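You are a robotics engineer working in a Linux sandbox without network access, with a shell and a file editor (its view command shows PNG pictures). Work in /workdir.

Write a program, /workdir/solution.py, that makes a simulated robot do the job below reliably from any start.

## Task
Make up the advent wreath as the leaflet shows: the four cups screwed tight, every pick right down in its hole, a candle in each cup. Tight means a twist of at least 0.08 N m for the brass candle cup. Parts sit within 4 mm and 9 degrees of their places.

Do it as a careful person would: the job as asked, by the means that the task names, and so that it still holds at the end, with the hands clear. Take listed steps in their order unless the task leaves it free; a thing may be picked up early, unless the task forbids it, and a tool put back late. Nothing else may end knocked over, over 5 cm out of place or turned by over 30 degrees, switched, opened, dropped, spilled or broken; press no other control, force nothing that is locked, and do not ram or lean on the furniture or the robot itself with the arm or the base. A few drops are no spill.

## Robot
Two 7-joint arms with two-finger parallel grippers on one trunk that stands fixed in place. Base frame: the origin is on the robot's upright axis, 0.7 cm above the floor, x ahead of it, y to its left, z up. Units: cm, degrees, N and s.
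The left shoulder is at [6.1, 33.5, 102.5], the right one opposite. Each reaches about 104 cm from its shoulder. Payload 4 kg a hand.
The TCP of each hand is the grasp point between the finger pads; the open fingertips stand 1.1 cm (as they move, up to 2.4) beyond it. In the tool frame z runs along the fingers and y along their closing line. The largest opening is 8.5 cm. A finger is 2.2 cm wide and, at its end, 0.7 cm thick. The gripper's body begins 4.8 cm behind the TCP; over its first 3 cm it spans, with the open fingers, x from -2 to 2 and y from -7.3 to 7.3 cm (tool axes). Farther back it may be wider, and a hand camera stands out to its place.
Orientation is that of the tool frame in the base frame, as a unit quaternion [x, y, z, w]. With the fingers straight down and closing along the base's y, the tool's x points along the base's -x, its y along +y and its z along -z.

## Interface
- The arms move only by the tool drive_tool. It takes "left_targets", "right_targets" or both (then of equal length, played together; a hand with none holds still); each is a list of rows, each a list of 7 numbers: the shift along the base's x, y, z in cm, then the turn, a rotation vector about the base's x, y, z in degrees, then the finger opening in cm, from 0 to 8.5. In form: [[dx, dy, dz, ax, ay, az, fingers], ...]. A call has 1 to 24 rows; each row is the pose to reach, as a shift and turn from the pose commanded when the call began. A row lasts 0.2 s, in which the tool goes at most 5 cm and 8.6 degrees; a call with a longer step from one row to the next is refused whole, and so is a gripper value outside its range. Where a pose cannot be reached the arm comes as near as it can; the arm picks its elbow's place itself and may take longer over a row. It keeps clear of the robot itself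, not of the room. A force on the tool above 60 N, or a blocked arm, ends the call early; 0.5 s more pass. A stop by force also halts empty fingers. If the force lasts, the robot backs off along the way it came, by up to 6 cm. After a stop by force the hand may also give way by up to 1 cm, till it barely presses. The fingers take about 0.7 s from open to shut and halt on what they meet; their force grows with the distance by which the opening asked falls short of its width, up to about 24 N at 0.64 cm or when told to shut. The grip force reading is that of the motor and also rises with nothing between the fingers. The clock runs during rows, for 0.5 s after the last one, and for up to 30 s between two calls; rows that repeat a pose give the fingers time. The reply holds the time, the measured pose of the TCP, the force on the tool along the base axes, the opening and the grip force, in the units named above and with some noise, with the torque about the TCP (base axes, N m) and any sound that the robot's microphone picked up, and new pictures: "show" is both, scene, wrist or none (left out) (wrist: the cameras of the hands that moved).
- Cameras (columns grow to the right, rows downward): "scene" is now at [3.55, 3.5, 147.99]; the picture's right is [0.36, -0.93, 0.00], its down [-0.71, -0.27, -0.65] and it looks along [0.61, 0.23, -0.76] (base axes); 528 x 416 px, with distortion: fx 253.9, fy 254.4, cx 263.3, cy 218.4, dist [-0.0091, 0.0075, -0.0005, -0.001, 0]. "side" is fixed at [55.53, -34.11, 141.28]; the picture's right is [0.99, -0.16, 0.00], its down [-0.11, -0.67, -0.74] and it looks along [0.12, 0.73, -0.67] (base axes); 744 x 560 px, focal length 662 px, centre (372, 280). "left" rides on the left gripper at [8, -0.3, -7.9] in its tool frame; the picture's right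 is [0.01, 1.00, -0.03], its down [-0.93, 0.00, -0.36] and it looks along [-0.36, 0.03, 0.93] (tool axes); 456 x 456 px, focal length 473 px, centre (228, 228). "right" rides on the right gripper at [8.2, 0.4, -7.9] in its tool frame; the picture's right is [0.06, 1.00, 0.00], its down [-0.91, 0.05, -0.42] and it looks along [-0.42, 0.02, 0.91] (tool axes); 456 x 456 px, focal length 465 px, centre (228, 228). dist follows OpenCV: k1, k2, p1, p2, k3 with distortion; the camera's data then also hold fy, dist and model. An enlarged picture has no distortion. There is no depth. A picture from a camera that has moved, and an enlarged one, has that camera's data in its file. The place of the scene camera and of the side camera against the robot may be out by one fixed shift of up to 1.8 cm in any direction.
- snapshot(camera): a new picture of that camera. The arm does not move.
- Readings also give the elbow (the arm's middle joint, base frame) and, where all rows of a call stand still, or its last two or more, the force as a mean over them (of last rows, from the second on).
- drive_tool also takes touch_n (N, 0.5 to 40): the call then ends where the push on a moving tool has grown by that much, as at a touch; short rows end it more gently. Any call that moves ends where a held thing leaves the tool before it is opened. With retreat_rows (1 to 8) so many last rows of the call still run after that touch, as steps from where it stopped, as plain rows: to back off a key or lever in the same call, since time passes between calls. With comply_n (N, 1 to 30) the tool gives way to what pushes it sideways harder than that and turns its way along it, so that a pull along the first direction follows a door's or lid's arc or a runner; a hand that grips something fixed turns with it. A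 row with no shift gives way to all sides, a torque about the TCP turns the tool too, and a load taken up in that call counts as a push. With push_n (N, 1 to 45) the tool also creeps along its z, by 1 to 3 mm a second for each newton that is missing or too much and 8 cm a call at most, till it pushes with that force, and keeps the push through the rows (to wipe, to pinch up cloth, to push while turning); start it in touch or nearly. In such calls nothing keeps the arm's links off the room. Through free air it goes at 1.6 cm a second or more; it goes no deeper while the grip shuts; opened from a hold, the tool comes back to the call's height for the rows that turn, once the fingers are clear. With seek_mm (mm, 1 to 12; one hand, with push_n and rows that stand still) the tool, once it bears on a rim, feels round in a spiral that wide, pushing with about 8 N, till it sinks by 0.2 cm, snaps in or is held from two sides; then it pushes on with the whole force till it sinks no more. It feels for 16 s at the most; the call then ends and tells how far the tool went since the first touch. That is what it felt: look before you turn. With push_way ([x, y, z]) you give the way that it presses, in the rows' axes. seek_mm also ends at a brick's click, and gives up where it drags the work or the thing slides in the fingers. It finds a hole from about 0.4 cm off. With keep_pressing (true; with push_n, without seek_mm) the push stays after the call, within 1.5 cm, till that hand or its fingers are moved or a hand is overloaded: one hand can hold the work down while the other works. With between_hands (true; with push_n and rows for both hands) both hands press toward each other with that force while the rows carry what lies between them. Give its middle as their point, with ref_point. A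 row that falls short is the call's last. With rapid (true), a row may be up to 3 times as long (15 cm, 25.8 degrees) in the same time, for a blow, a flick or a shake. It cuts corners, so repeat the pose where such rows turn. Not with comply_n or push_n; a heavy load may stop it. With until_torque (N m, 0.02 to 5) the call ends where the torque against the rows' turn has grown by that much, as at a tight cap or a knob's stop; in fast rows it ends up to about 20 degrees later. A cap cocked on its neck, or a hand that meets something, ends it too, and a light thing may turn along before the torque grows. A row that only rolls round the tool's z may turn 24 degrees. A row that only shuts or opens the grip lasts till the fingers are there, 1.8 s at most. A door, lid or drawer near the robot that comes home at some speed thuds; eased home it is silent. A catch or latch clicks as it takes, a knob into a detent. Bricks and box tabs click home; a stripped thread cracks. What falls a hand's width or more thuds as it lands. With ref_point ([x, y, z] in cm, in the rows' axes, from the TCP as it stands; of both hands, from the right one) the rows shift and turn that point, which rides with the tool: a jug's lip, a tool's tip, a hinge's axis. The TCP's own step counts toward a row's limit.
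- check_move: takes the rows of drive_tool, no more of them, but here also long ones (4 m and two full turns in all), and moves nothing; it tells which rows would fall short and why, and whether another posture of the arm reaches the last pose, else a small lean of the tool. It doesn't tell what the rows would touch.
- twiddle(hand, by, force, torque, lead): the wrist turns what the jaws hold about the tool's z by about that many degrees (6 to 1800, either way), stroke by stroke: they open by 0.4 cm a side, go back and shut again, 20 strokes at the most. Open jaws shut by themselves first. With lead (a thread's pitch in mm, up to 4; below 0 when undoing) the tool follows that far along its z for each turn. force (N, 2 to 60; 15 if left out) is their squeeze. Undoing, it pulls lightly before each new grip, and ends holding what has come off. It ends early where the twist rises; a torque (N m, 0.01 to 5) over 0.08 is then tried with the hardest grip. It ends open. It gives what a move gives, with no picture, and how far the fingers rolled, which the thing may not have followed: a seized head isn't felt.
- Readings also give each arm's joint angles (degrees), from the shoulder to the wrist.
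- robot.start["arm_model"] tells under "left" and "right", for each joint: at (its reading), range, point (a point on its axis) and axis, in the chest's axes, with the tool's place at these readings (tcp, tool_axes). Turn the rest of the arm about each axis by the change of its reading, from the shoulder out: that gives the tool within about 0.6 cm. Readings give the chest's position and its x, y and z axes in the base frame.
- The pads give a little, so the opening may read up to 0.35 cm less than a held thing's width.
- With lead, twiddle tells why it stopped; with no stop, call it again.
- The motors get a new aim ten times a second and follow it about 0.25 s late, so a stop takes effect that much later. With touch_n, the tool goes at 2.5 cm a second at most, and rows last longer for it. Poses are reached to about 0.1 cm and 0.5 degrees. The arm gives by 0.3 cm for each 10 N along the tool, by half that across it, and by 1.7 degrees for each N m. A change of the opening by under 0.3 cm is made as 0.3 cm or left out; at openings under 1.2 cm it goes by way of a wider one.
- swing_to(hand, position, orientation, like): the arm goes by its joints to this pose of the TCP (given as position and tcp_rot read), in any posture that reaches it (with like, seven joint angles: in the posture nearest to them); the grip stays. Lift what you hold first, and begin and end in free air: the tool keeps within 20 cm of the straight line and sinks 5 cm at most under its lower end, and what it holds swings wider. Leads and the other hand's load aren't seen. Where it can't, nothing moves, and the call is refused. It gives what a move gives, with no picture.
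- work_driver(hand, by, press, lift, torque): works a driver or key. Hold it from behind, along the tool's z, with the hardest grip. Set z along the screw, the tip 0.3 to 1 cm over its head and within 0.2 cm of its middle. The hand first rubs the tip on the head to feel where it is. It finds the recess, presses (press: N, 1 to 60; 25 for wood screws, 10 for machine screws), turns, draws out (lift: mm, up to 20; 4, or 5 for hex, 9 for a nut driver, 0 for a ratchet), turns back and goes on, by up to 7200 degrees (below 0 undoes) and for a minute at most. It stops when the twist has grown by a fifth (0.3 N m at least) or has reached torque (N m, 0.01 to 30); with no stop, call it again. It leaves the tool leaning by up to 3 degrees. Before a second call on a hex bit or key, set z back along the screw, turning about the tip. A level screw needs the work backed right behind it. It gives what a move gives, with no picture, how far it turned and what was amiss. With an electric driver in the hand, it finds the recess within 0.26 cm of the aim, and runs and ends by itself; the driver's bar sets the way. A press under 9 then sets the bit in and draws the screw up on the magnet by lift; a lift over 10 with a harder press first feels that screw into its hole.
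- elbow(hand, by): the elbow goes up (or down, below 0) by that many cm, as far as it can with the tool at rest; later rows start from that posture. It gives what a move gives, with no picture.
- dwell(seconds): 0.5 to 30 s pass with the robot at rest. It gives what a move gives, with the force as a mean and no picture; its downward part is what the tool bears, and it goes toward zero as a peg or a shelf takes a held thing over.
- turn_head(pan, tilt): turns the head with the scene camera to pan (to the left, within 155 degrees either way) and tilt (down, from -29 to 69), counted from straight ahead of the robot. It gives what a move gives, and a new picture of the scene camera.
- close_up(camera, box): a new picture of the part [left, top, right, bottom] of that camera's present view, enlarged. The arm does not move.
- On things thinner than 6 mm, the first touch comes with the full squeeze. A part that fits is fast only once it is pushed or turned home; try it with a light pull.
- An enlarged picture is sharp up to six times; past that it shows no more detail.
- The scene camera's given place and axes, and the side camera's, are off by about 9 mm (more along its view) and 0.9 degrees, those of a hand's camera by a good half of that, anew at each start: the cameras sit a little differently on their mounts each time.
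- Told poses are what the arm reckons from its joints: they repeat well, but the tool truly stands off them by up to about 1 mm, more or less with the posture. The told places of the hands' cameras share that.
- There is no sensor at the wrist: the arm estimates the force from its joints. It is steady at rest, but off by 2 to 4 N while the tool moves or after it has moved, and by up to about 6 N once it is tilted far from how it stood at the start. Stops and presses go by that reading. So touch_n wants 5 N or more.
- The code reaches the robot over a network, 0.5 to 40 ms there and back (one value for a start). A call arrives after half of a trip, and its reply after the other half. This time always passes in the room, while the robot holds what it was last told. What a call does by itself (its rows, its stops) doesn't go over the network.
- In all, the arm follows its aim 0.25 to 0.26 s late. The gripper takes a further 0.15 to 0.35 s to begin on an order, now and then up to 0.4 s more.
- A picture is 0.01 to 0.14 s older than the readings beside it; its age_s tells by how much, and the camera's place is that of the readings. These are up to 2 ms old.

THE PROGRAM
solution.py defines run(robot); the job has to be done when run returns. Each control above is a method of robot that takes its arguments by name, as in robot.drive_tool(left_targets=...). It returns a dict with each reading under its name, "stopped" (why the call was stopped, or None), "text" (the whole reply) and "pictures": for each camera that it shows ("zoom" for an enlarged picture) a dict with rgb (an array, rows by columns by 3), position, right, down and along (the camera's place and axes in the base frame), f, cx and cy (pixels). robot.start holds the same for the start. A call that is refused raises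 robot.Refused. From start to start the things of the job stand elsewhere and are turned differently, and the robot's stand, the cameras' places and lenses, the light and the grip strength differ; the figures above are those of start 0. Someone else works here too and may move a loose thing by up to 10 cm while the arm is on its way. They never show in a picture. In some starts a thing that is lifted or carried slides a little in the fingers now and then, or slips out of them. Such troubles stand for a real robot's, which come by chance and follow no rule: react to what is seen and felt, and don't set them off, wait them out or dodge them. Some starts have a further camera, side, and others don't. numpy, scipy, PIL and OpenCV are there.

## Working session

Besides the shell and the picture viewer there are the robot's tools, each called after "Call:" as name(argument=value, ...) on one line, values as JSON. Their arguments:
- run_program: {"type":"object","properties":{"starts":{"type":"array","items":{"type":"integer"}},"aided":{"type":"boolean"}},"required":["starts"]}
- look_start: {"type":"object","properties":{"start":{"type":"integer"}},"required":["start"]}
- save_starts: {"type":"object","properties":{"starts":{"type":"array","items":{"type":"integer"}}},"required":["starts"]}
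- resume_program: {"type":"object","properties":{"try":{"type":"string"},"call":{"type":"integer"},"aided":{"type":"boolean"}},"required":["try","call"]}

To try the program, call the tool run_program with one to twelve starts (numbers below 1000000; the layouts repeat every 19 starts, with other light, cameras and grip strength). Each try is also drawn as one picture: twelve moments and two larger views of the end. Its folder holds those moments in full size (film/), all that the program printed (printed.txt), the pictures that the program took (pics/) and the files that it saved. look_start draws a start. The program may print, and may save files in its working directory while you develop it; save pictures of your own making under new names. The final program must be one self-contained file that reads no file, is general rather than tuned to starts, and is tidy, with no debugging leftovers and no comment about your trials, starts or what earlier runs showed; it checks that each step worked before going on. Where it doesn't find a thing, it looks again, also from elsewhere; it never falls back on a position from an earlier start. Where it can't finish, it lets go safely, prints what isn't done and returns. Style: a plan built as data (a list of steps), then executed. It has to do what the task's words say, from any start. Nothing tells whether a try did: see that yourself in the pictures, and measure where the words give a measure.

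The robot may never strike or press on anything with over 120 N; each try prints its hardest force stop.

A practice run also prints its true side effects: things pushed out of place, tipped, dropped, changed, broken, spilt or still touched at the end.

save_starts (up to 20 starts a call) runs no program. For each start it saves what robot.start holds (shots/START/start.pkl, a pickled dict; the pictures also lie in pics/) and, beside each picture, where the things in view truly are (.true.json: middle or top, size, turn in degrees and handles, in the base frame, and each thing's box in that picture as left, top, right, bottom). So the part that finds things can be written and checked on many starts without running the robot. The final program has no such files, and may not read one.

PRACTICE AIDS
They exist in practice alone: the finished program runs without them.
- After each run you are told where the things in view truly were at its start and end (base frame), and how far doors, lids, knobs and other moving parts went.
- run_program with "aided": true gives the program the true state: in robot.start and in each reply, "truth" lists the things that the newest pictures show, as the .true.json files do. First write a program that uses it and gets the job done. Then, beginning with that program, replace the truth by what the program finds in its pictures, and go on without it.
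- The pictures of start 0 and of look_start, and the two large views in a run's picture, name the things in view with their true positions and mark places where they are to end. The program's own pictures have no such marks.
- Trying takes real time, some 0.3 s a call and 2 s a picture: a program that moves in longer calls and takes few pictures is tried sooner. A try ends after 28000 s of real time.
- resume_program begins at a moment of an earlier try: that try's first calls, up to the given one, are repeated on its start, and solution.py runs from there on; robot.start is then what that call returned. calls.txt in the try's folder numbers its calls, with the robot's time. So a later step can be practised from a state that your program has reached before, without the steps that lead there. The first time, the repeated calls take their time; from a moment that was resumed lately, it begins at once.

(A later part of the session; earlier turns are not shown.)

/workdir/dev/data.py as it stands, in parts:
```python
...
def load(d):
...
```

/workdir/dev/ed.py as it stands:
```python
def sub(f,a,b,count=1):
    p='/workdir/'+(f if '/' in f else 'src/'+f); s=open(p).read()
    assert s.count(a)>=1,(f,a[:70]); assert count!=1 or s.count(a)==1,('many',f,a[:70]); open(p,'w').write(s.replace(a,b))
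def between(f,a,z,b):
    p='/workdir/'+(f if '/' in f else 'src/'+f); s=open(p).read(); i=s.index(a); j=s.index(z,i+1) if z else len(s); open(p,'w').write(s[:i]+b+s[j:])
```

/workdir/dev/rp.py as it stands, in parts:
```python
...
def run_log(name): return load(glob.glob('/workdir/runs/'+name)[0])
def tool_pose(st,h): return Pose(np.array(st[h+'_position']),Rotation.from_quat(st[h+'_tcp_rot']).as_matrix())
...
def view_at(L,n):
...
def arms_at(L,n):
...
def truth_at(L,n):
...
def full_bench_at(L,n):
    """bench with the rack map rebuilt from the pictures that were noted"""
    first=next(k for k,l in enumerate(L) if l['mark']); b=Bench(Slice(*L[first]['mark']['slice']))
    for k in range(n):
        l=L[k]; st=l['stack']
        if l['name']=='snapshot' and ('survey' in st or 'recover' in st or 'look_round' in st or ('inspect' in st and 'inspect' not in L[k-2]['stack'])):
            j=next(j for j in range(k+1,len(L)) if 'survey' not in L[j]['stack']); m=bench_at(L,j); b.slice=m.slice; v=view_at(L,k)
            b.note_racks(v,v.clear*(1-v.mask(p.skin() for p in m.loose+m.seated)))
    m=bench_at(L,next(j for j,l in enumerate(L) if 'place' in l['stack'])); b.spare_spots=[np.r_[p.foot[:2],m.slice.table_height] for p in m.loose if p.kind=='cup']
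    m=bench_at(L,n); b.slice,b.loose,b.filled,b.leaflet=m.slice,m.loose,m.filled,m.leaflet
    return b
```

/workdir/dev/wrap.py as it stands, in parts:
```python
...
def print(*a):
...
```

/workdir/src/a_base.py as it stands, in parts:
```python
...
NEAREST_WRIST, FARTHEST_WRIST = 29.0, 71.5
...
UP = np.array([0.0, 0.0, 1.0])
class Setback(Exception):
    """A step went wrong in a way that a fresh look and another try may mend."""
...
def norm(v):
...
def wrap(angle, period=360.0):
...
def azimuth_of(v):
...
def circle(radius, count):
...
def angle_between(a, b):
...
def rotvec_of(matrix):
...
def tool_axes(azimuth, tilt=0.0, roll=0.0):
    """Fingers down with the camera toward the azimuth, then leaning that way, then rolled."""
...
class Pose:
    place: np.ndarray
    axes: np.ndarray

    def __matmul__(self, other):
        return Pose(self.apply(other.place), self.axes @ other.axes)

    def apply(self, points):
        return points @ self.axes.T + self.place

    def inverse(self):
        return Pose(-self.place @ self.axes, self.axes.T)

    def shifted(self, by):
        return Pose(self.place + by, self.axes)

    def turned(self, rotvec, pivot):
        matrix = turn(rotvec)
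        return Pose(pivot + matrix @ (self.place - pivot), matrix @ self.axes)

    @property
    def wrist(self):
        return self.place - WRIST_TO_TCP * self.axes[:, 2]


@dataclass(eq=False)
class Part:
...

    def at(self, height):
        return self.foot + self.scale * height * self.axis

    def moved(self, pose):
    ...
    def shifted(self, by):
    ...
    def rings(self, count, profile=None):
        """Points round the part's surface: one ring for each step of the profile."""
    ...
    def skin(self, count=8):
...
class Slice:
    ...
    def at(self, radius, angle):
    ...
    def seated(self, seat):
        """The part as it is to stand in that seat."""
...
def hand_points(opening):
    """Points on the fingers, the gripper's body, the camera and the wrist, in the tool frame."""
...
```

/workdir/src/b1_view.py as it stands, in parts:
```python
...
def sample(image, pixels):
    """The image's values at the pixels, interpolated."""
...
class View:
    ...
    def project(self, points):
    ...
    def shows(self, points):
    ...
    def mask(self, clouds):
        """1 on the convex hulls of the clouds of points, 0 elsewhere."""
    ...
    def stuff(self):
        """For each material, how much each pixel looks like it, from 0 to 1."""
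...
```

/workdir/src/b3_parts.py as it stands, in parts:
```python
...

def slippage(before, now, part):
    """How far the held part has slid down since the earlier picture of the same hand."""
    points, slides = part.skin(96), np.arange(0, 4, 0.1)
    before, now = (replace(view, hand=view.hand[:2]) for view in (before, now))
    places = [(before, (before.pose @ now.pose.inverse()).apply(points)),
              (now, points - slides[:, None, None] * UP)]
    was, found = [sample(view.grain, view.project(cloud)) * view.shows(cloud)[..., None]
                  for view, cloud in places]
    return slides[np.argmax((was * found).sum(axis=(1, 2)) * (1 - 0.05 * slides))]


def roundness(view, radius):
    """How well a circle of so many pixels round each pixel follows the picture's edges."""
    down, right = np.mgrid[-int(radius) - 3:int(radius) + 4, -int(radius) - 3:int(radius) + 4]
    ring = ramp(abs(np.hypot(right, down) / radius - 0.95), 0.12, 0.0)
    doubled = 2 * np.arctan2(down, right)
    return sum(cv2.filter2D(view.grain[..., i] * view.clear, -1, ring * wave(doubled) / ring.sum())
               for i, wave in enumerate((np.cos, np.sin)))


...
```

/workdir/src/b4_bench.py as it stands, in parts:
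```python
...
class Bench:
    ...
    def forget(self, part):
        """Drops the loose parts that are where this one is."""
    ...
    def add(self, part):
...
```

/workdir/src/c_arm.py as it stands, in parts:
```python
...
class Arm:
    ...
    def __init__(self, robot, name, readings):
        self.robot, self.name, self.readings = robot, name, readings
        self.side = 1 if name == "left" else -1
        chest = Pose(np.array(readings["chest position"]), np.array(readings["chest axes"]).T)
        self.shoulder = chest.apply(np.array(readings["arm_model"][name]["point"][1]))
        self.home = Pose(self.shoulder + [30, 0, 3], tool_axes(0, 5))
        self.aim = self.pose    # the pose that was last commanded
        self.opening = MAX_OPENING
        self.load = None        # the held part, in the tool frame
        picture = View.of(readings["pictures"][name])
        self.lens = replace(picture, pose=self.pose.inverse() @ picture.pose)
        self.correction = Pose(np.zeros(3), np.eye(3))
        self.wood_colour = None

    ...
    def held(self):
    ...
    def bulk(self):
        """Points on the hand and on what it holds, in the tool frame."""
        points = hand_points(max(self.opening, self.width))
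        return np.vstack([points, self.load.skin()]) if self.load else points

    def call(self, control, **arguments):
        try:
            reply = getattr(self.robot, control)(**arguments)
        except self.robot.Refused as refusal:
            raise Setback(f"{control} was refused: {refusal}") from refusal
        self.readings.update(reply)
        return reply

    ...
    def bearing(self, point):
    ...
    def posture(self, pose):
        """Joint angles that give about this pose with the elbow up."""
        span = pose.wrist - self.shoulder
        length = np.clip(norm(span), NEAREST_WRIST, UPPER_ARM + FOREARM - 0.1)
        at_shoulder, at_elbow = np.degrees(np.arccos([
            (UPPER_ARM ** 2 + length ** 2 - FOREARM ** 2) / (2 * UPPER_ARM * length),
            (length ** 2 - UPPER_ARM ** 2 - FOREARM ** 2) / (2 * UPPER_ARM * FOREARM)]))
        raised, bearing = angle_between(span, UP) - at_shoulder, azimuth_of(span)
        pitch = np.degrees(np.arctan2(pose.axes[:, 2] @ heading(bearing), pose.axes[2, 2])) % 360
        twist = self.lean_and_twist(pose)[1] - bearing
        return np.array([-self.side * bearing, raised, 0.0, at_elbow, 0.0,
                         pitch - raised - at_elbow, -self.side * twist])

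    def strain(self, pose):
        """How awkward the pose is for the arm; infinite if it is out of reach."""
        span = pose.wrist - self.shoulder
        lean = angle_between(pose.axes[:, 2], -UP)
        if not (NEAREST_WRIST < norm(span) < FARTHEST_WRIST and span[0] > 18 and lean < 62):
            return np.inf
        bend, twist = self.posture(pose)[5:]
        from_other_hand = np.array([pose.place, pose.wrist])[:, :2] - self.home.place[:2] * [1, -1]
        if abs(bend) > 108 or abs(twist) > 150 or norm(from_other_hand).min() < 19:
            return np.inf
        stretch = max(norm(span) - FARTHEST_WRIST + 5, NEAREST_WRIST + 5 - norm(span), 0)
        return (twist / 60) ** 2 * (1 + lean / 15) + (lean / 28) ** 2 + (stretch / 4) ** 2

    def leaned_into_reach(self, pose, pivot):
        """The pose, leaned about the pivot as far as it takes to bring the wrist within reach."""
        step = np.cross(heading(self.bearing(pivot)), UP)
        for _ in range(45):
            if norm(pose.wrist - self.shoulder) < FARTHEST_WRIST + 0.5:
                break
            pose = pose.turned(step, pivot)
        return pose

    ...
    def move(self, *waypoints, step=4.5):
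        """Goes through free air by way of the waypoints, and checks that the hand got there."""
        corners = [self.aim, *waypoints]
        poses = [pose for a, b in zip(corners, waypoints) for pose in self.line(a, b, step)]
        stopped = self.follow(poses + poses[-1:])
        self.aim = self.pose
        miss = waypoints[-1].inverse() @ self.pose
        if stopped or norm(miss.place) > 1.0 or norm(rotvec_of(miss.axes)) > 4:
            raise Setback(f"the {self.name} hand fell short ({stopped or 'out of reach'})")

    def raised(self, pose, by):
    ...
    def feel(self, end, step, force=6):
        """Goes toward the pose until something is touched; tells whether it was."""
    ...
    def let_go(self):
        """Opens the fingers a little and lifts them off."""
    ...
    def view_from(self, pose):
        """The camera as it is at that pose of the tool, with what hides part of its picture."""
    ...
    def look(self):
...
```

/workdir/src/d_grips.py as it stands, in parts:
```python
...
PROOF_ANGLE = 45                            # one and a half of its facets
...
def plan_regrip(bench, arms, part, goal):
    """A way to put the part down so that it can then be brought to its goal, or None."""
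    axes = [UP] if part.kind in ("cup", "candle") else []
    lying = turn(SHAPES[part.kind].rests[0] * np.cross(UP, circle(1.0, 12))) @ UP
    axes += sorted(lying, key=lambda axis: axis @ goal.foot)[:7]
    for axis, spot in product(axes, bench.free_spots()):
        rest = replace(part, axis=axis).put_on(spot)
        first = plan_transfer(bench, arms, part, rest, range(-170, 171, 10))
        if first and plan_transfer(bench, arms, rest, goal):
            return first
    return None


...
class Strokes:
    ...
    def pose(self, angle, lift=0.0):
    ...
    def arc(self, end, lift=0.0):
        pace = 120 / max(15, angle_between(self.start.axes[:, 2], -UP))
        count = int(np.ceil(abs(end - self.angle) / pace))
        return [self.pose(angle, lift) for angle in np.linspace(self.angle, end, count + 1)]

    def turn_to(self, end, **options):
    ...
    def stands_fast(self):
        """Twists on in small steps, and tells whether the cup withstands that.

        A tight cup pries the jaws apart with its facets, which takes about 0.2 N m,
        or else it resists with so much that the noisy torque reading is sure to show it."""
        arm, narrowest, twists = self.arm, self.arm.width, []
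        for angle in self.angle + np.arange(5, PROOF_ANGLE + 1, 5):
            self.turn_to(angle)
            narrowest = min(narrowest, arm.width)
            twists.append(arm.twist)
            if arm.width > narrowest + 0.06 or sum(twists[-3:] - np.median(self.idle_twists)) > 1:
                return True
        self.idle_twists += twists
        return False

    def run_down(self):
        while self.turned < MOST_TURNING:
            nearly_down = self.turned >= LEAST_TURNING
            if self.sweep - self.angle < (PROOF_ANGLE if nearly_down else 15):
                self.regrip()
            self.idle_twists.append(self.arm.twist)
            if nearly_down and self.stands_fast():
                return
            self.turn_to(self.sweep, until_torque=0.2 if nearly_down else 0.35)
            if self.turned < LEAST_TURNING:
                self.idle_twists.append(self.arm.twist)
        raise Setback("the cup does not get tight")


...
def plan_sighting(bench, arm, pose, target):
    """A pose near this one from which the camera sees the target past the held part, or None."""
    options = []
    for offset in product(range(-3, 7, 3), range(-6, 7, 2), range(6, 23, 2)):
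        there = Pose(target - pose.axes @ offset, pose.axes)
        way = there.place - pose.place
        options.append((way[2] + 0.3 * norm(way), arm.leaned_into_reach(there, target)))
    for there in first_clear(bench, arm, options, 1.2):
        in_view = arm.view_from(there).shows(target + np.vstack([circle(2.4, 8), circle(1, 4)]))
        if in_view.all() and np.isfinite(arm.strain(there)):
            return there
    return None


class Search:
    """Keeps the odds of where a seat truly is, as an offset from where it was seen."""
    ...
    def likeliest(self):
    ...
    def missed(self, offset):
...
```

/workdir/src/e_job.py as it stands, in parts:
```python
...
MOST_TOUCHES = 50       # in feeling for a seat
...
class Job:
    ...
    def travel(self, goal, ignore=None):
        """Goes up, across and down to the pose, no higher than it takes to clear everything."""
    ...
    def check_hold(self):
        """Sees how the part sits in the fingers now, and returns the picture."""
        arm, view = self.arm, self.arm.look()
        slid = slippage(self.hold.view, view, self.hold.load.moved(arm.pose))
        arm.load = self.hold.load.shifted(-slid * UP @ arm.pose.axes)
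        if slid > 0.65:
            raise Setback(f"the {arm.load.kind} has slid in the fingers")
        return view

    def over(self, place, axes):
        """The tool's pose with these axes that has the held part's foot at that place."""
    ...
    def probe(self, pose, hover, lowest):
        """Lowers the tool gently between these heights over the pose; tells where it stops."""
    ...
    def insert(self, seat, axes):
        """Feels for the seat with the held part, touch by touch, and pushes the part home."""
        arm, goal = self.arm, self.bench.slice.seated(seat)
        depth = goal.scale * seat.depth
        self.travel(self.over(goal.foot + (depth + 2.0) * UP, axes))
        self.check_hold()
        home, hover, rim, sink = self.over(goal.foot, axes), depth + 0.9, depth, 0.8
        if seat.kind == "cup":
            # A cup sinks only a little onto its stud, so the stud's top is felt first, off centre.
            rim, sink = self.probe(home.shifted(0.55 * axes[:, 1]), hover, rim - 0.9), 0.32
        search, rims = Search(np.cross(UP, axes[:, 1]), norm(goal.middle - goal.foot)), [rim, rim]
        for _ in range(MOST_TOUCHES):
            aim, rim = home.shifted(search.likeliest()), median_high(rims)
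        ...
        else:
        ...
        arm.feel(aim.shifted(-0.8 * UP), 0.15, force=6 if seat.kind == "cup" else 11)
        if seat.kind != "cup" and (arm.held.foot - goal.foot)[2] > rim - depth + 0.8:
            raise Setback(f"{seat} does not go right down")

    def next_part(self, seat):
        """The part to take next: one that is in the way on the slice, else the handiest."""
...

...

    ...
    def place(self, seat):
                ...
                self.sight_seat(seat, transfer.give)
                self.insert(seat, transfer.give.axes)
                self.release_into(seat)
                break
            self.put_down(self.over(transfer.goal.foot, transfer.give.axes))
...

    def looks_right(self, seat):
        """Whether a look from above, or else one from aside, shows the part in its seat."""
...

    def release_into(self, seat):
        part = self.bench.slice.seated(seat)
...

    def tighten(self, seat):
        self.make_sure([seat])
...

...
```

View /workdir/v/a.png

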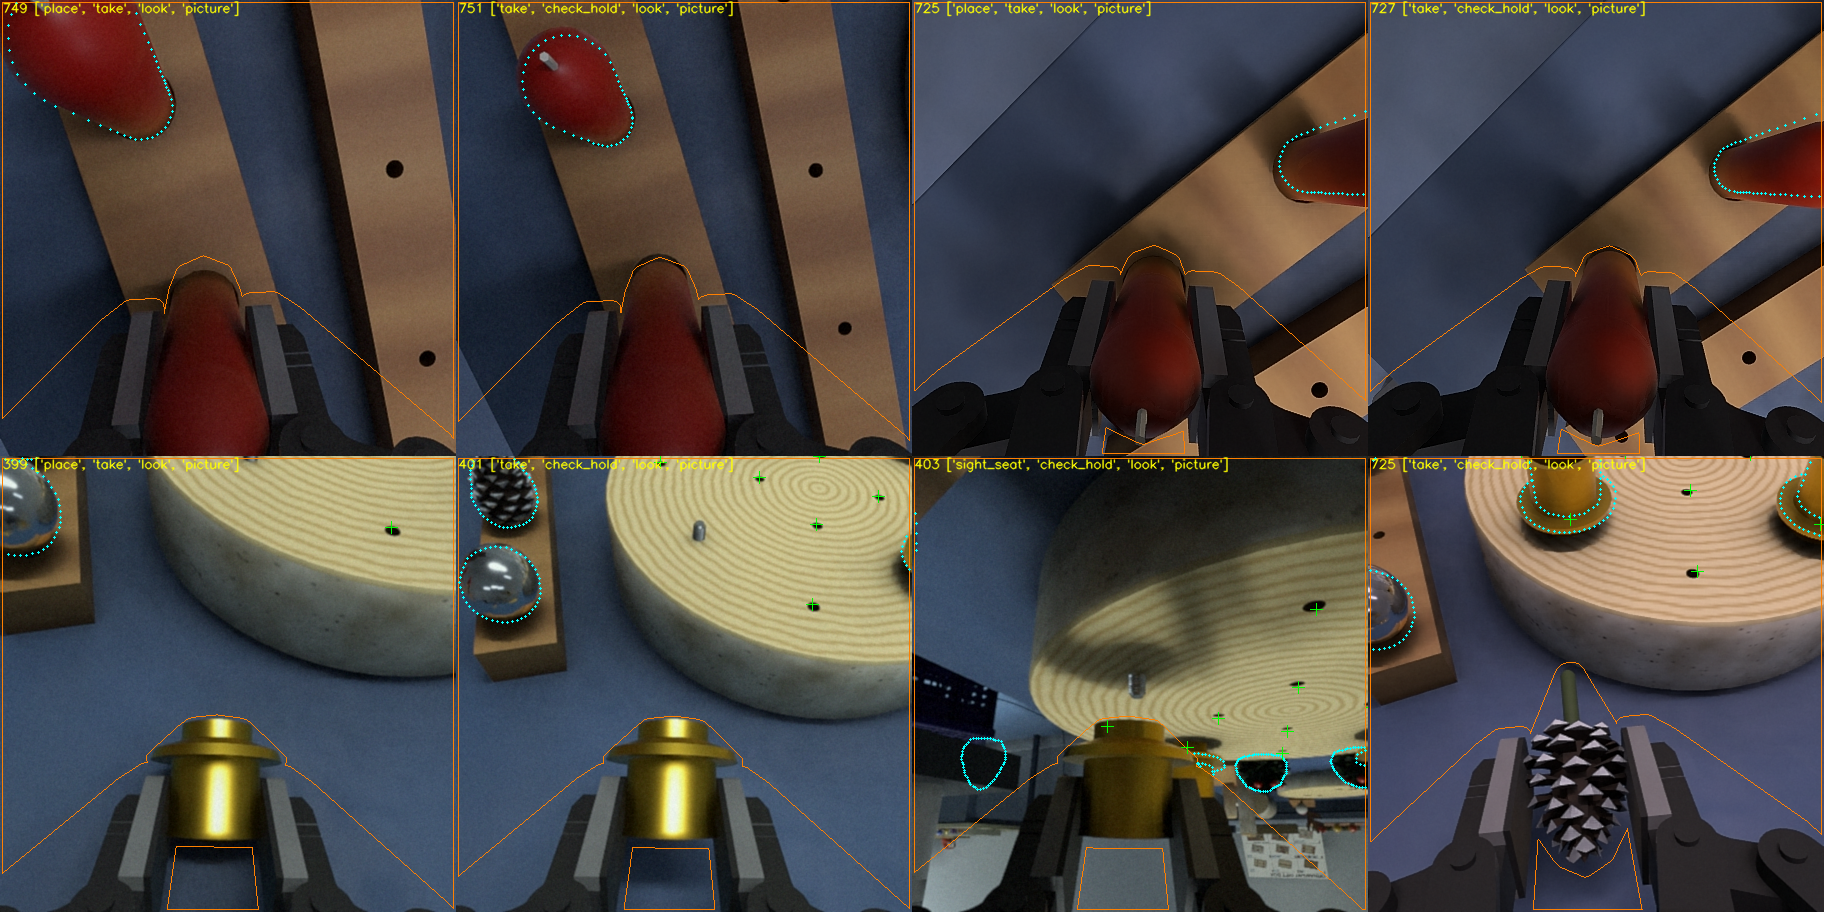

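```bash
cd /workdir/dev && cat > t1.py <<'E'
from rp import *
def wrist(a,pose):
    p=a.posture(pose); F=Rotation.from_euler('ZY',[a.bearing(pose.wrist),p[1]+p[3]],degrees=True)
    r,b,t=(F.inv()*Rotation.from_matrix(pose.axes)).as_euler('ZYZ',degrees=True); return np.array([r,b,wrap(t-180)])
for d in ('014_start11','014_start2','014_start5','017_start7','019_start69','019_start71'):
    L=run_log(d); A={a.name:a for a in arms_at(L,1)}; R=[]
    for n,l in enumerate(L):
        if l['name']=='drive_tool' and l['mark']:
            h=l['mark']['arm']; P=tool_pose(l['state'],h); R.append([n,A[h].side,'gauge_slice' in l['stack'],*wrist(A[h],P),*l['state'][h+'_joint angles'][4:],l['state'][h+'_joint angles'][2]])
    R=np.array(R); G=R[R[:,2]==0]
    print(d,'model |j5| pct',np.percentile(abs(G[:,3]),[50,95,100]),'j6',np.percentile(G[:,4],[0,5,100]),'|j7|',abs(G[:,5]).max().round(),'actual j5',abs(G[:,6]).max(),'j6',G[:,7].min(),'j7',abs(G[:,8]).max(),'j3',abs(G[:,9]).max())
    for s in (1,-1):
        Q=R[(R[:,1]==s)&(abs(R[:,9])<25)]; print('   side',s,np.linalg.lstsq(Q[:,[3,9]],Q[:,6],rcond=None)[0],np.linalg.lstsq(Q[:,[5,9]],Q[:,8],rcond=None)[0])
print(L[0]['reply']['arm_model']['left']['range'])
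E
python3 t1.py; cat > t3.py <<'E'
from rp import *
for d in sorted(glob.glob('/workdir/runs/01[479]_*')):
    L=load(d); out=[]
    for n,l in enumerate(L):
        m=l['mark']
        if l['name']=='snapshot' and m and m['load'] and m['load'][0]=='candle':
            v=view_at(L,n); v=replace(v,hand=v.hand[:2]); p=Part(*m['load']).moved(tool_pose(l['state'],m['arm']))
            T=min([t for t in truth_at(L,n) if t[0]=='candle'],key=lambda t:norm(t[1]-p.middle)); tr=(p.at(5.5)-T[1])[2]
            S=np.arange(0,4,.1); w=(v.stuff['wax']-.4)*v.clear; sc=np.array([np.vdot(v.mask([p.shifted(-s*UP).rings(32)]),w) for s in S])
            out.append('%.1f/%.1f'%(tr,S[np.argmax(sc*(1-.01*S))]))
    print(d[-11:],' '.join(out))
E
python3 t3.py
```

```text
014_start11 model |j5| pct [  0.49  31.19 155.13] j6 [ 1.31 17.77 82.75] |j7| 165.0 actual j5 39.0 j6 -14.1 j7 131.1 j3 54.4
   side 1 [ 0.33 -0.69] [0.86 0.28]
   side -1 [-0.04 -0.74] [-0.35 -0.56]
014_start2 model |j5| pct [  0.28  14.75 114.05] j6 [ 2.86 31.2  81.91] |j7| 141.0 actual j5 53.7 j6 -5.9 j7 132.2 j3 59.5
   side 1 [ 0.36 -1.08] [0.95 0.86]
   side -1 [-0.19 -0.89] [-0.69  0.26]
014_start5 model |j5| pct [ 1.4  24.37 61.47] j6 [ 3.94 27.27 82.43] |j7| 131.0 actual j5 40.4 j6 4.0 j7 127.8 j3 49.9
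   side 1 [ 0.18 -0.73] [0.93 0.5 ]
   side -1 [-0.41 -0.88] [-0.93  0.5 ]
017_start7 model |j5| pct [  3.89  27.49 126.47] j6 [ 2.03 17.7  79.98] |j7| 144.0 actual j5 54.7 j6 -8.0 j7 136.5 j3 58.6
   side 1 [ 0.55 -1.04] [0.92 0.69]
   side -1 [-0.36 -1.35] [-0.72  1.38]
019_start69 model |j5| pct [ 1.97 24.52 61.69] j6 [12.21 27.73 80.77] |j7| 131.0 actual j5 69.2 j6 12.4 j7 123.7 j3 43.1
   side 1 [ 0.47 -0.87] [0.95 0.45]
   side -1 [-0.28 -0.8 ] [-0.9   0.43]
019_start71 model |j5| pct [  5.67 116.57 144.06] j6 [ 7.16 30.9  94.37] |j7| 179.0 actual j5 165.4 j6 -101.5 j7 175.7 j3 124.5
   side 1 [ 0.69 -0.98] [0.94 0.58]
   side -1 [-0.4  -1.15] [-0.89  0.95]
[[-175.0, 175.0], [-126.0, 126.0], [-175.0, 175.0], [2.0, 145.0], [-175.0, 175.0], [-117.0, 117.0], [-175.0, 175.0]]
014_start11 0.0/0.5 -0.0/0.3 0.0/0.3 0.1/0.2 -0.1/0.1
014_start13 
014_start17 0.0/0.0 0.0/0.0 0.1/0.0 -0.0/0.0
/014_start2 -0.1/0.0 0.0/0.0 0.1/0.0 -0.1/0.0
/014_start4 0.2/0.0 0.1/0.0 0.1/0.0 0.1/0.0
/014_start5 -0.1/0.0 -0.0/0.0 -0.0/0.1 0.0/0.2
/014_start6 0.1/0.1 -0.1/0.0 0.1/0.0 -0.0/0.0
/014_start7 
/014_start8 0.1/0.0 0.1/0.0 0.2/0.2 0.1/0.0
/014_start9 0.5/0.0 -0.1/0.0 0.1/0.0 0.0/0.0
017_start53 0.1/0.2 -0.0/0.1 3.8/3.8 -0.0/0.2
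/017_start7 0.2/0.2 0.1/0.0 -0.1/0.0 0.0/0.0
019_start67 0.0/0.0 0.0/0.0 0.0/0.0 -0.2/0.0 0.0/0.0 0.1/0.0 -0.1/0.0 -0.0/0.0 0.1/0.0 0.0/0.0 -0.1/0.0 0.0/0.0 -0.1/0.0 -0.1/0.0 -0.2/0.0 -0.1/0.0
019_start69 -0.1/0.2 0.0/0.2 -0.0/0.3 0.0/0.3 -0.0/0.0 -0.0/0.0 -0.1/0.0 -0.0/0.0 -0.1/0.0 1.9/0.0 -0.1/0.0 -0.1/0.0 -0.0/0.0 0.0/0.0 0.0/0.0 0.0/0.0 0.0/0.0 -0.0/0.0 0.0/0.0 -0.0/0.0 0.1/0.0 0.0/0.0 0.1/0.0 0.0/0.0 0.0/0.0
019_start71 
```

```bash
cd /workdir/dev && cat > t2.py <<'E'
from ed import *
between('b3_parts.py','def slippage','def roundness','''def slippage(before, now, part):
    """How far the held part has slid down since the earlier picture of the same hand."""
    before, now = (replace(now, rgb=view.rgb, hand=now.hand[:2]) for view in (before, now))
    points, slides = part.skin(96), np.arange(0, 2.5, 0.1)
    was, found = [sample(view.grain, view.project(cloud)) * view.shows(cloud)[..., None]
                  for view, cloud in ((before, points), (now, points - slides[:, None, None] * UP))]
    return slides[np.argmax((was * found).sum(axis=(1, 2)) * (1 - 0.05 * slides))]


''')
sub('a_base.py','''    def at(self, height):''','''    @property
    def unseen_slide(self):
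        """How far the part may slide in the fingers unseen; plain wax gives no sign of it."""
        return 3.0 if self.kind == "candle" else 0.0

    def at(self, height):''')
sub('e_job.py','''        slid = slippage(self.hold.view, view, self.hold.load.moved(arm.pose))
        arm.load = self.hold.load.shifted(''','''        slid = 0 if load.unseen_slide else slippage(self.hold.view, view, load.moved(arm.pose))
        arm.load = load.shifted(''')
sub('e_job.py','''        arm, view = self.arm, self.arm.look()
''','''        arm, load, view = self.arm, self.hold.load, self.arm.look()
''')
between('c_arm.py','        points = hand_points(max','    def call(','''        clouds, load = [hand_points(max(self.opening, self.width))], self.load
        if load:
            clouds += [load.skin(), load.rings(8)[0] - load.unseen_slide * load.axis]
        return np.vstack(clouds)

''')
between('e_job.py','        depth = goal.scale * seat.depth','        if seat.kind == "cup":','''        rim = depth = goal.scale * seat.depth
        hover, sink = depth + 1.5 + goal.unseen_slide, 0.8
        self.travel(self.over(goal.foot + (hover + 0.5) * UP, axes))
        self.check_hold()
        home = self.over(goal.foot, axes)
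''')
sub('e_job.py','''hover, rim - 0.9), 0.32
''','''hover, rim - 0.9), 0.32
''')
sub('e_job.py','''        """Feels for the seat with the held part, touch by touch, and pushes the part home."""''','''        """Feels for the seat with the held part, touch by touch, pushes it home and lets go."""''')
between('e_job.py','        if seat.kind != "cup" and (arm.held','    def next_part','''        proud = (arm.held.foot - goal.foot)[2] - (rim - depth)
        self.bench.add(goal)
        arm.let_go()
        if seat.kind != "cup" and proud > 0.7:
            raise Setback(f"{seat} may not be right down")
        if not self.looks_right(seat):
            raise Setback(f"{seat} does not look right")
        self.bench.forget(goal)

''')
between('e_job.py','    def release_into','    def tighten','')
sub('e_job.py','''                self.release_into(seat)
''','')
between('c_arm.py','        bend, twist = self.posture(pose)[5:]','    def leaned_into_reach','''        _, raised, _, at_elbow, _, bend, twist = self.posture(pose)
        forearm = tool_axes(azimuth_of(span), 180 - raised - at_elbow)[:, 2] @ pose.axes
        last_joint = azimuth_of(forearm) if angle_between(forearm, UP) > 25 else twist
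        from_other_hand = np.array([pose.place, pose.wrist])[:, :2] - self.home.place[:2] * [1, -1]
        if not -15 < bend < 108 or max(abs(twist), abs(last_joint)) > 150:
            return np.inf
        if norm(from_other_hand).min() < 19 or any(map(pose.is_near, self.unreached)):
            return np.inf
        stretch = max(norm(span) - FARTHEST_WRIST + 5, NEAREST_WRIST + 5 - norm(span), 0)
        return (twist / 60) ** 2 * (1 + lean / 15) + (lean / 28) ** 2 + (stretch / 4) ** 2

''')
sub('c_arm.py','''        self.load = None        # the held part, in the tool frame
''','''        self.load = None        # the held part, in the tool frame
        self.unreached = []     # steep poses that the arm has failed to reach
''')
sub('c_arm.py','''        miss = waypoints[-1].inverse() @ self.pose
        if stopped or norm(miss.place) > 1.0 or norm(rotvec_of(miss.axes)) > 4:
            raise Setback(f"the {self.name} hand fell short ({stopped or 'out of reach'})")
''','''        if stopped or not self.pose.is_near(poses[-1], 1.0, 4):
            if angle_between(poses[-1].axes[:, 2], -UP) > 25:
                self.unreached.append(poses[-1])
            raise Setback(f"the {self.name} hand fell short ({stopped or 'out of reach'})")
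''')
sub('a_base.py','''    @property
    def wrist(self):''','''    def is_near(self, other, distance=12.0, angle=20.0):
        gap = self.inverse() @ other
        return norm(gap.place) < distance and norm(rotvec_of(gap.axes)) < angle

    @property
    def lean(self):
        return angle_between(self.axes[:, 2], -UP)

    @property
    def wrist(self):''')
sub('c_arm.py','angle_between(poses[-1].axes[:, 2], -UP)','poses[-1].lean')
sub('c_arm.py','''        span = pose.wrist - self.shoulder
        lean = angle_between(pose.axes[:, 2], -UP)
''','''        span, lean = pose.wrist - self.shoulder, pose.lean
''')
sub('d_grips.py','angle_between(self.start.axes[:, 2], -UP))','self.start.lean)')
sub('d_grips.py','''        in_view = arm.view_from(there).shows(target + np.vstack([circle(2.4, 8), circle(1, 4)]))
        if in_view.all() and np.isfinite(arm.strain(there)):
            return there''','''        view = arm.view_from(there)
        if (angle_between(view.pose.place - target, UP) < 50 and np.isfinite(arm.strain(there))
                and view.shows(target + np.vstack([circle(2.4, 8), circle(1, 4)])).all()):
            return there''')
between('d_grips.py','        arm, narrowest, twists =','    def run_down','''        arm, narrowest, idle, loads = self.arm, self.arm.width, np.median(self.idle_twists), []
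        for angle in np.arange(self.angle + 5, self.sweep + 1, 5):
            self.turn_to(angle)
            narrowest = min(narrowest, arm.width)
            loads.append(arm.twist - idle)
            if arm.width > narrowest + 0.06 or sum(loads[-3:]) > 1:
                return True
            if 5 * len(loads) >= PROOF_ANGLE and sum(loads[-2:]) < 0.3:
                break
        self.idle_twists += list(idle + loads)
        return False

''')
E
python3 t2.py; cd ..; ./build.sh; python3 dev/lint.py; sed -n '/def probe/,/def next_part/p' src/e_job.py;  cd dev; time OMP_NUM_THREADS=1 OPENBLAS_NUM_THREADS=1 python3 t_rec.py 1
```

```text
1794 solution.py
undefined set()
unused ['run']
long []
    def probe(self, pose, hover, lowest):
        """Lowers the tool gently between these heights over the pose; tells where it stops."""
        arm = self.arm
        start = pose.shifted(hover * UP)
        arm.move(arm.pose.shifted(max(0, (start.place - arm.pose.place)[2]) * UP), start)
        arm.feel(pose.shifted(lowest * UP), 0.07)
        return (arm.held.foot - pose.apply(arm.load.foot))[2]

    def insert(self, seat, axes):
        """Feels for the seat with the held part, touch by touch, pushes it home and lets go."""
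        arm, goal = self.arm, self.bench.slice.seated(seat)
        rim = depth = goal.scale * seat.depth
        hover, sink = depth + 1.5 + goal.unseen_slide, 0.8
        self.travel(self.over(goal.foot + (hover + 0.5) * UP, axes))
        self.check_hold()
        home = self.over(goal.foot, axes)
        if seat.kind == "cup":
            # A cup sinks only a little onto its stud, so the stud's top is felt first, off centre.
            rim, sink = self.probe(home.shifted(0.55 * axes[:, 1]), hover, rim - 0.9), 0.32
        search, rims = Search(np.cross(UP, axes[:, 1]), norm(goal.middle - goal.foot)), [rim, rim]
        for _ in range(MOST_TOUCHES):
            aim, rim = home.shifted(search.likeliest()), median_high(rims)
            height = self.probe(aim, hover, rim - sink - 0.15)
            if height < rim - sink:
                break
            search.missed(arm.held.foot - goal.foot)
            rims.append(height)
            hover = max(rim, height) + 0.35
        else:
            raise Setback(f"{seat} does not go in")
        arm.feel(aim.shifted(-0.8 * UP), 0.15, force=6 if seat.kind == "cup" else 11)
        proud = (arm.held.foot - goal.foot)[2] - (rim - depth)
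        self.bench.add(goal)
        arm.let_go()
        if seat.kind != "cup" and proud > 0.7:
            raise Setback(f"{seat} may not be right down")
        if not self.looks_right(seat):
            raise Setback(f"{seat} does not look right")
        self.bench.forget(goal)

    def next_part(self, seat):
cup [(('none', 1), 1), (('ok', 1), 14), (('ok', 2), 25), (('ok', 3), 3)]
ball [(('none', 0), 1), (('ok', 1), 4), (('ok', 2), 15)]
cone [(('ok', 1), 8), (('ok', 2), 10), (('ok', 3), 2)]
boxwood [(('ok', 1), 4), (('ok', 2), 21), (('ok', 3), 16)]
candle [(('none', 0), 8), (('ok', 1), 11), (('ok', 2), 17), (('ok', 3), 5)]
ball -90 none 0 /014_start9 462 [13. 14. -3.] 69@97
candle -135 none 0 014_start17 843 [14. 10. -4.] 90@89
candle -135 none 0 /014_start9 606 [  6. -11.  -4.] 90@-163
candle -45 none 0 014_start17 787 [11. -7. -4.] 90@75
candle -45 none 0 /014_start2 776 [ 15. -13.  -4.] 90@-95
candle 45 none 0 /014_start2 795 [14.  0. -4.] 90@-71
candle 135 none 0 /014_start5 615 [ 1. 12. -4.] 90@170
candle 135 none 0 /014_start9 624 [ 1. 16. -4.] 90@17
candle 135 none 0 /017_start7 616 [12. -2. -4.] 90@-102
cup -45 none 1 /014_start2 63 [8. 3. 1.] 175@-74
real	4m43.487s
user	8m44.008s
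sys	0m0.602s
```

```bash
cd /workdir/dev && cat > t2.py <<'E'
from ed import *
between('e_job.py','    def insert(self','    def next_part','''    def insert(self, seat, axes):
        """Feels for the seat with the held part, pushes it home and tells how deep it went.

        The first touch is made off centre, to learn the height of the seat's rim."""
        arm, goal = self.arm, self.bench.slice.seated(seat)
        depth = goal.scale * seat.depth
        hover, sink = depth + 1.5 + goal.unseen_slide, 0.4 * seat.depth
        self.travel(self.over(goal.foot + (hover + 0.5) * UP, axes))
        self.check_hold()
        home = self.over(goal.foot, axes)
        rims = 2 * [self.probe(home.shifted(0.55 * axes[:, 1]), hover, depth - 1.2)]
        search = Search(np.cross(UP, axes[:, 1]), norm(goal.middle - goal.foot))
        for _ in range(MOST_TOUCHES):
            aim, rim = home.shifted(search.likeliest()), median_high(rims)
            height = self.probe(aim, max(rim, rims[-1]) + 0.4, rim - sink - 0.15)
            if height < rim - sink:
                arm.feel(aim.shifted((rim - depth - 0.9) * UP), 0.15, force=9)
                return rim - (arm.held.foot - goal.foot)[2]
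            search.missed(arm.held.foot - goal.foot)
            rims.append(height)
        raise Setback(f"{seat} does not go in")

    def release_into(self, seat, sunk):
        part = self.bench.slice.seated(seat)
        self.bench.add(part)
        self.arm.let_go()
        if sunk < part.scale * seat.depth - 0.6:
            raise Setback(f"{seat} may not be right down")
        if not self.looks_right(seat):
            raise Setback(f"{seat} does not look right")
        self.bench.forget(part)

''')
sub('e_job.py','''                self.insert(seat, transfer.give.axes)
''','''                self.release_into(seat, self.insert(seat, transfer.give.axes))
''')
sub('d_grips.py','axis @ goal.foot)[:7]','axis @ goal.foot)')
E
python3 t2.py; cd ..; ./build.sh; python3 dev/lint.py; ./build.sh dev/wrap.py dev/drops.py
```

```text
1794 solution.py
undefined set()
unused ['run']
long []
1884 solution.py
```

Call:
run_program(starts=[73,75,76,90], aided=true)

```text
start 73: the program ran to its end; ended at 1921 s after 990 calls; force stops 0; side effects: none; picture: runs/020_start73/film.png
truly, at the start (base frame, cm): large birch slice middle [66.6, 19.4, 76.3], turned -77.0 degrees; tall red candle middle [50.2, 42.9, 79.3], turned 2.0 degrees; tall red candle middle [56.4, 45.4, 79.3], turned -62.0 degrees; tall red candle middle [62.5, 47.9, 79.3], turned -63.0 degrees; tall red candle middle [68.7, 50.4, 79.3], turned -115.0 degrees; silver ball pick middle [53.5, 36.2, 76.7], turned -177.0 degrees; boxwood pick middle [57.4, -5.4, 76.7], turned -160.0 degrees; frosted cone pick middle [60.0, 37.2, 77.0], turned -49.0 degrees; boxwood pick middle [63.6, -1.4, 76.7], turned -107.0 degrees; silver ball pick middle [66.6, 38.3, 76.7], turned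 28.0 degrees; boxwood pick middle [69.9, 2.5, 76.7], turned -65.0 degrees; frosted cone pick middle [73.2, 39.3, 77.0], turned 130.0 degrees; boxwood pick middle [76.2, 6.4, 76.7], turned -26.0 degrees; brass candle cup middle [49.9, 28.5, 75.0], turned -71.0 degrees; brass candle cup middle [52.3, 16.2, 75.0], turned -84.0 degrees; brass candle cup middle [53.1, 10.6, 75.0], turned -83.0 degrees
truly, at the end (base frame, cm): large birch slice middle [66.6, 19.5, 76.3], turned -77.0 degrees; tall red candle middle [72.8, 15.7, 84.7], turned -25.0 degrees; tall red candle middle [70.4, 25.7, 84.7], turned -80.0 degrees; tall red candle middle [62.8, 13.4, 84.7], turned -98.0 degrees; tall red candle middle [60.4, 23.3, 84.7], turned -143.0 degrees; silver ball pick middle [67.3, 16.6, 79.0], turned 93.0 degrees; boxwood pick middle [74.3, 21.3, 79.0], turned -140.0 degrees; frosted cone pick middle [63.7, 18.8, 79.3], turned 109.0 degrees; boxwood pick middle [64.8, 27.3, 79.0], turned -151.0 degrees; silver ball pick middle [65.9, 22.4, 79.0], turned -53.0 degrees; boxwood pick middle [68.4, 11.7, 79.0], turned -82.0 degrees; frosted cone pick middle [69.4, 20.2, 79.3], turned 129.0 degrees; boxwood pick middle [58.8, 17.6, 79.0], turned 14.0 degrees; brass candle cup middle [62.8, 13.4, 79.8], turned -55.0 degrees; brass candle cup middle [70.4, 25.7, 79.8], turned -29.0 degrees; brass candle cup middle [60.4, 23.3, 79.8], turned -124.0 degrees
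54 place: the cup slipped out of the fingers
67 place: the cup has been moved
177 place: the cup has slid in the fingers
273 place: the cup slipped out of the fingers
484 place: the cone is no longer where it was
501 place: the cone slipped out of the fingers
671 place: the cone at 180 degrees does not go in
707 place: the cone at 180 degrees may not be right down
975 The wreath is made up.
real 1418 cpu 123

start 75: the program ran to its end; ended at 3829 s after 1946 calls; force stops 0; side effects: aw green0 on the floor; aw green2 on the floor; aw green3 on the floor; picture: runs/020_start75/film.png
truly, at the start (base frame, cm): large birch slice middle [72.4, 18.4, 76.1], turned -81.0 degrees; tall red candle middle [50.2, 44.3, 79.1], turned -179.0 degrees; tall red candle middle [56.7, 46.2, 79.1], turned 9.0 degrees; tall red candle middle [63.1, 48.1, 79.1], turned 93.0 degrees; tall red candle middle [69.5, 49.9, 79.1], turned -127.0 degrees; silver ball pick middle [58.7, 34.9, 76.5], turned 128.0 degrees; boxwood pick middle [60.1, -0.1, 76.5], turned 27.0 degrees; frosted cone pick middle [65.2, 36.4, 76.8], turned 42.0 degrees; boxwood pick middle [67.5, 0.8, 76.5], turned -170.0 degrees; silver ball pick middle [71.8, 37.9, 76.5], turned -147.0 degrees; boxwood pick middle [74.9, 1.7, 76.5], turned -158.0 degrees; frosted cone pick middle [78.3, 39.4, 76.8], turned -153.0 degrees; boxwood pick middle [82.3, 2.5, 76.5], turned -88.0 degrees; brass candle cup middle [51.0, 30.0, 74.8], turned -101.0 degrees; brass candle cup middle [55.1, 19.8, 74.8], turned -50.0 degrees; brass candle cup middle [57.7, 12.7, 74.8], turned -93.0 degrees
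truly, at the end (base frame, cm): large birch slice middle [72.4, 18.5, 76.1], turned -82.0 degrees; tall red candle middle [50.2, 44.3, 79.1], turned -179.0 degrees; tall red candle middle [56.7, 46.2, 79.1], turned 9.0 degrees; tall red candle middle [63.1, 48.1, 79.1], turned 93.0 degrees; tall red candle middle [69.5, 49.9, 79.1], turned -127.0 degrees; silver ball pick middle [72.8, 15.5, 78.8], turned 47.0 degrees; boxwood pick middle [-0.7, 47.2, 1.9], turned -59.0 degrees; frosted cone pick middle [69.5, 18.0, 79.1], turned 93.0 degrees; boxwood pick middle [79.2, 20.1, 79.7], turned -79.0 degrees; silver ball pick middle [70.8, 21.4, 79.2], turned -118.0 degrees; boxwood pick middle [58.0, 49.0, 1.9], turned -10.0 degrees; frosted cone pick middle [75.3, 18.9, 79.1], turned -158.0 degrees; boxwood pick middle [18.9, 43.2, 1.3], turned -145.0 degrees; brass candle cup middle [76.8, 24.2, 79.6], turned 37.0 degrees; brass candle cup middle [66.6, 22.9, 79.6], turned -154.0 degrees; brass candle cup middle [68.0, 12.7, 79.6], turned 62.0 degrees
174 place: the cup slipped out of the fingers
345 place: the cup slipped out of the fingers
445 place: the cone slipped out of the fingers
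524 place: swing_to was refused: it found no way there; nothing moved
525 place: swing_to was refused: it found no way there; nothing moved
567 place: the ball has slid in the fingers
588 place: the ball has slid in the fingers
667 place: the boxwood slipped out of the fingers
777 place: the boxwood at 0 degrees may not be right down
938 place: the boxwood at 0 degrees does not go in
1102 place: the boxwood at 0 degrees does not go in
1316 place: the boxwood does not stay as it is put down
1477 place: the boxwood at 0 degrees does not go in
1641 place: the boxwood at 0 degrees does not go in
1700 place: the slice has been moved
1759 place: the slice has been moved
1923 place: the boxwood at 0 degrees does not go in
1929 Not done: place the boxwood at 0 degrees
1929 Not done: place the boxwood at 90 degrees
1929 Not done: place the boxwood at -90 degrees
1929 Not done: place the boxwood at 180 degrees
1929 Not done: place the candle at -45 degrees
1929 Not done: place the candle at 45 degrees
1929 Not done: place the candle at -135 degrees
1929 Not done: place the candle at 135 degrees
1929 Not done: check_wreath
real 2828 cpu 364

start 76: the program ran to its end; ended at 2611 s after 1328 calls; force stops 0; side effects: none; picture: runs/020_start76/film.png
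truly, at the start (base frame, cm): large birch slice middle [66.1, 21.5, 75.9], turned -65.0 degrees; tall red candle middle [46.3, 43.0, 78.9], turned -130.0 degrees; tall red candle middle [52.4, 45.2, 78.9], turned 21.0 degrees; tall red candle middle [58.5, 47.5, 78.9], turned -51.0 degrees; tall red candle middle [64.6, 49.8, 78.9], turned -179.0 degrees; silver ball pick middle [54.2, 34.5, 76.4], turned -155.0 degrees; boxwood pick middle [56.9, 1.9, 76.4], turned -156.0 degrees; frosted cone pick middle [60.0, 37.4, 76.6], turned -109.0 degrees; boxwood pick middle [64.0, 2.9, 76.4], turned 159.0 degrees; silver ball pick middle [65.9, 40.2, 76.4], turned 174.0 degrees; boxwood pick middle [71.2, 3.9, 76.4], turned 157.0 degrees; frosted cone pick middle [71.7, 43.1, 76.6], turned -80.0 degrees; boxwood pick middle [78.4, 4.9, 76.4], turned 170.0 degrees; brass candle cup middle [45.8, 33.1, 74.7], turned -163.0 degrees; brass candle cup middle [49.6, 26.5, 74.7], turned 176.0 degrees; brass candle cup middle [52.5, 17.3, 74.7], turned -94.0 degrees
truly, at the end (base frame, cm): large birch slice middle [65.8, 21.4, 75.9], turned -69.0 degrees; tall red candle middle [46.3, 43.0, 78.9], turned -130.0 degrees; tall red candle middle [52.4, 45.2, 78.9], turned 21.0 degrees; tall red candle middle [58.5, 47.5, 78.9], turned -51.0 degrees; tall red candle middle [64.6, 49.8, 78.9], turned -179.0 degrees; silver ball pick middle [64.8, 24.0, 78.6], turned -16.0 degrees; boxwood pick middle [73.1, 24.2, 78.6], turned -103.0 degrees; frosted cone pick middle [68.5, 22.4, 78.9], turned -154.0 degrees; boxwood pick middle [52.1, 11.1, 75.6], turned -35.0 degrees; silver ball pick middle [66.9, 18.7, 78.6], turned 92.0 degrees; boxwood pick middle [63.0, 28.6, 78.6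], turned 111.0 degrees; frosted cone pick middle [63.2, 20.4, 78.9], turned -132.0 degrees; boxwood pick middle [68.7, 14.1, 78.6], turned 169.0 degrees; brass candle cup middle [63.0, 14.9, 79.4], turned -47.0 degrees; brass candle cup middle [59.4, 24.2, 79.4], turned -56.0 degrees; brass candle cup middle [68.7, 27.8, 79.4], turned 59.0 degrees
54 place: the cup slipped out of the fingers
72 place: the cup has slid in the fingers
229 place: the cup has slid in the fingers
250 place: the cup has slid in the fingers
271 place: the cup has slid in the fingers
370 place: the cup slipped out of the fingers
447 place: the cone is no longer where it was
490 place: the cone slipped out of the fingers
501 place: the cone is no longer where it was
598 place: the ball slipped out of the fingers
707 place: the boxwood slipped out of the fingers
845 place: the boxwood does not stay as it is put down
894 place: the boxwood has been moved
914 place: the boxwood has slid in the fingers
983 place: the boxwood has been moved
1003 place: the boxwood has slid in the fingers
1026 place: the boxwood has slid in the fingers
1104 place: the boxwood does not stay as it is put down
1179 place: the boxwood does not stay as it is put down
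1228 place: the boxwood has been moved
1282 place: the boxwood has slid in the fingers
1288 Not done: place the boxwood at 180 degrees
1288 Not done: place the candle at -45 degrees
1288 Not done: place the candle at 45 degrees
1288 Not done: place the candle at -135 degrees
1288 Not done: place the candle at 135 degrees
1288 Not done: check_wreath
real 1785 cpu 210

start 90: the program ran to its end; ended at 1811 s after 930 calls; force stops 0; side effects: none; picture: runs/020_start90/film.png
truly, at the start (base frame, cm): large birch slice middle [67.7, -5.2, 76.0], turned -100.0 degrees; tall red candle middle [56.0, 20.9, 79.1], turned -141.0 degrees; tall red candle middle [62.4, 23.3, 79.1], turned -30.0 degrees; tall red candle middle [68.8, 25.6, 79.1], turned 60.0 degrees; tall red candle middle [75.1, 28.0, 79.1], turned -92.0 degrees; silver ball pick middle [60.7, 8.9, 76.4], turned 169.0 degrees; boxwood pick middle [55.8, -23.8, 76.4], turned 128.0 degrees; frosted cone pick middle [67.3, 10.5, 76.7], turned -164.0 degrees; boxwood pick middle [63.3, -24.3, 76.4], turned -75.0 degrees; silver ball pick middle [73.9, 12.2, 76.4], turned -70.0 degrees; boxwood pick middle [70.8, -24.7, 76.4], turned 159.0 degrees; frosted cone pick middle [80.5, 13.8, 76.7], turned -67.0 degrees; boxwood pick middle [78.4, -25.2, 76.4], turned 155.0 degrees; brass candle cup middle [52.1, 9.0, 74.7], turned -108.0 degrees; brass candle cup middle [52.1, 1.6, 74.7], turned -67.0 degrees; brass candle cup middle [53.1, -4.9, 74.7], turned -158.0 degrees
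truly, at the end (base frame, cm): large birch slice middle [67.8, -4.9, 76.0], turned -105.0 degrees; tall red candle middle [64.1, 1.4, 84.5], turned -113.0 degrees; tall red candle middle [71.6, -11.3, 84.5], turned -56.0 degrees; tall red candle middle [74.2, -1.3, 84.5], turned 43.0 degrees; tall red candle middle [61.4, -8.6, 84.5], turned -128.0 degrees; silver ball pick middle [67.1, -7.9, 78.7], turned 119.0 degrees; boxwood pick middle [75.7, -7.0, 78.7], turned 137.0 degrees; frosted cone pick middle [70.7, -5.7, 79.0], turned -165.0 degrees; boxwood pick middle [69.9, 3.0, 78.7], turned -103.0 degrees; silver ball pick middle [68.5, -2.0, 78.7], turned -89.0 degrees; boxwood pick middle [65.7, -12.8, 78.7], turned -129.0 degrees; frosted cone pick middle [64.8, -4.2, 79.0], turned -88.0 degrees; boxwood pick middle [60.0, -2.8, 78.7], turned 136.0 degrees; brass candle cup middle [64.1, 1.4, 79.6], turned -110.0 degrees; brass candle cup middle [71.5, -11.3, 79.6], turned -99.0 degrees; brass candle cup middle [74.2, -1.2, 79.6], turned -172.0 degrees
143 place: the cup slipped out of the fingers
162 place: the cup slipped out of the fingers
542 place: the ball slipped out of the fingers
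629 place: the boxwood slipped out of the fingers
702 place: the boxwood at 90 degrees may not be right down
775 place: the candle slipped out of the fingers
880 place: the candle is no longer where it was
914 The wreath is made up.
real 1404 cpu 125
```

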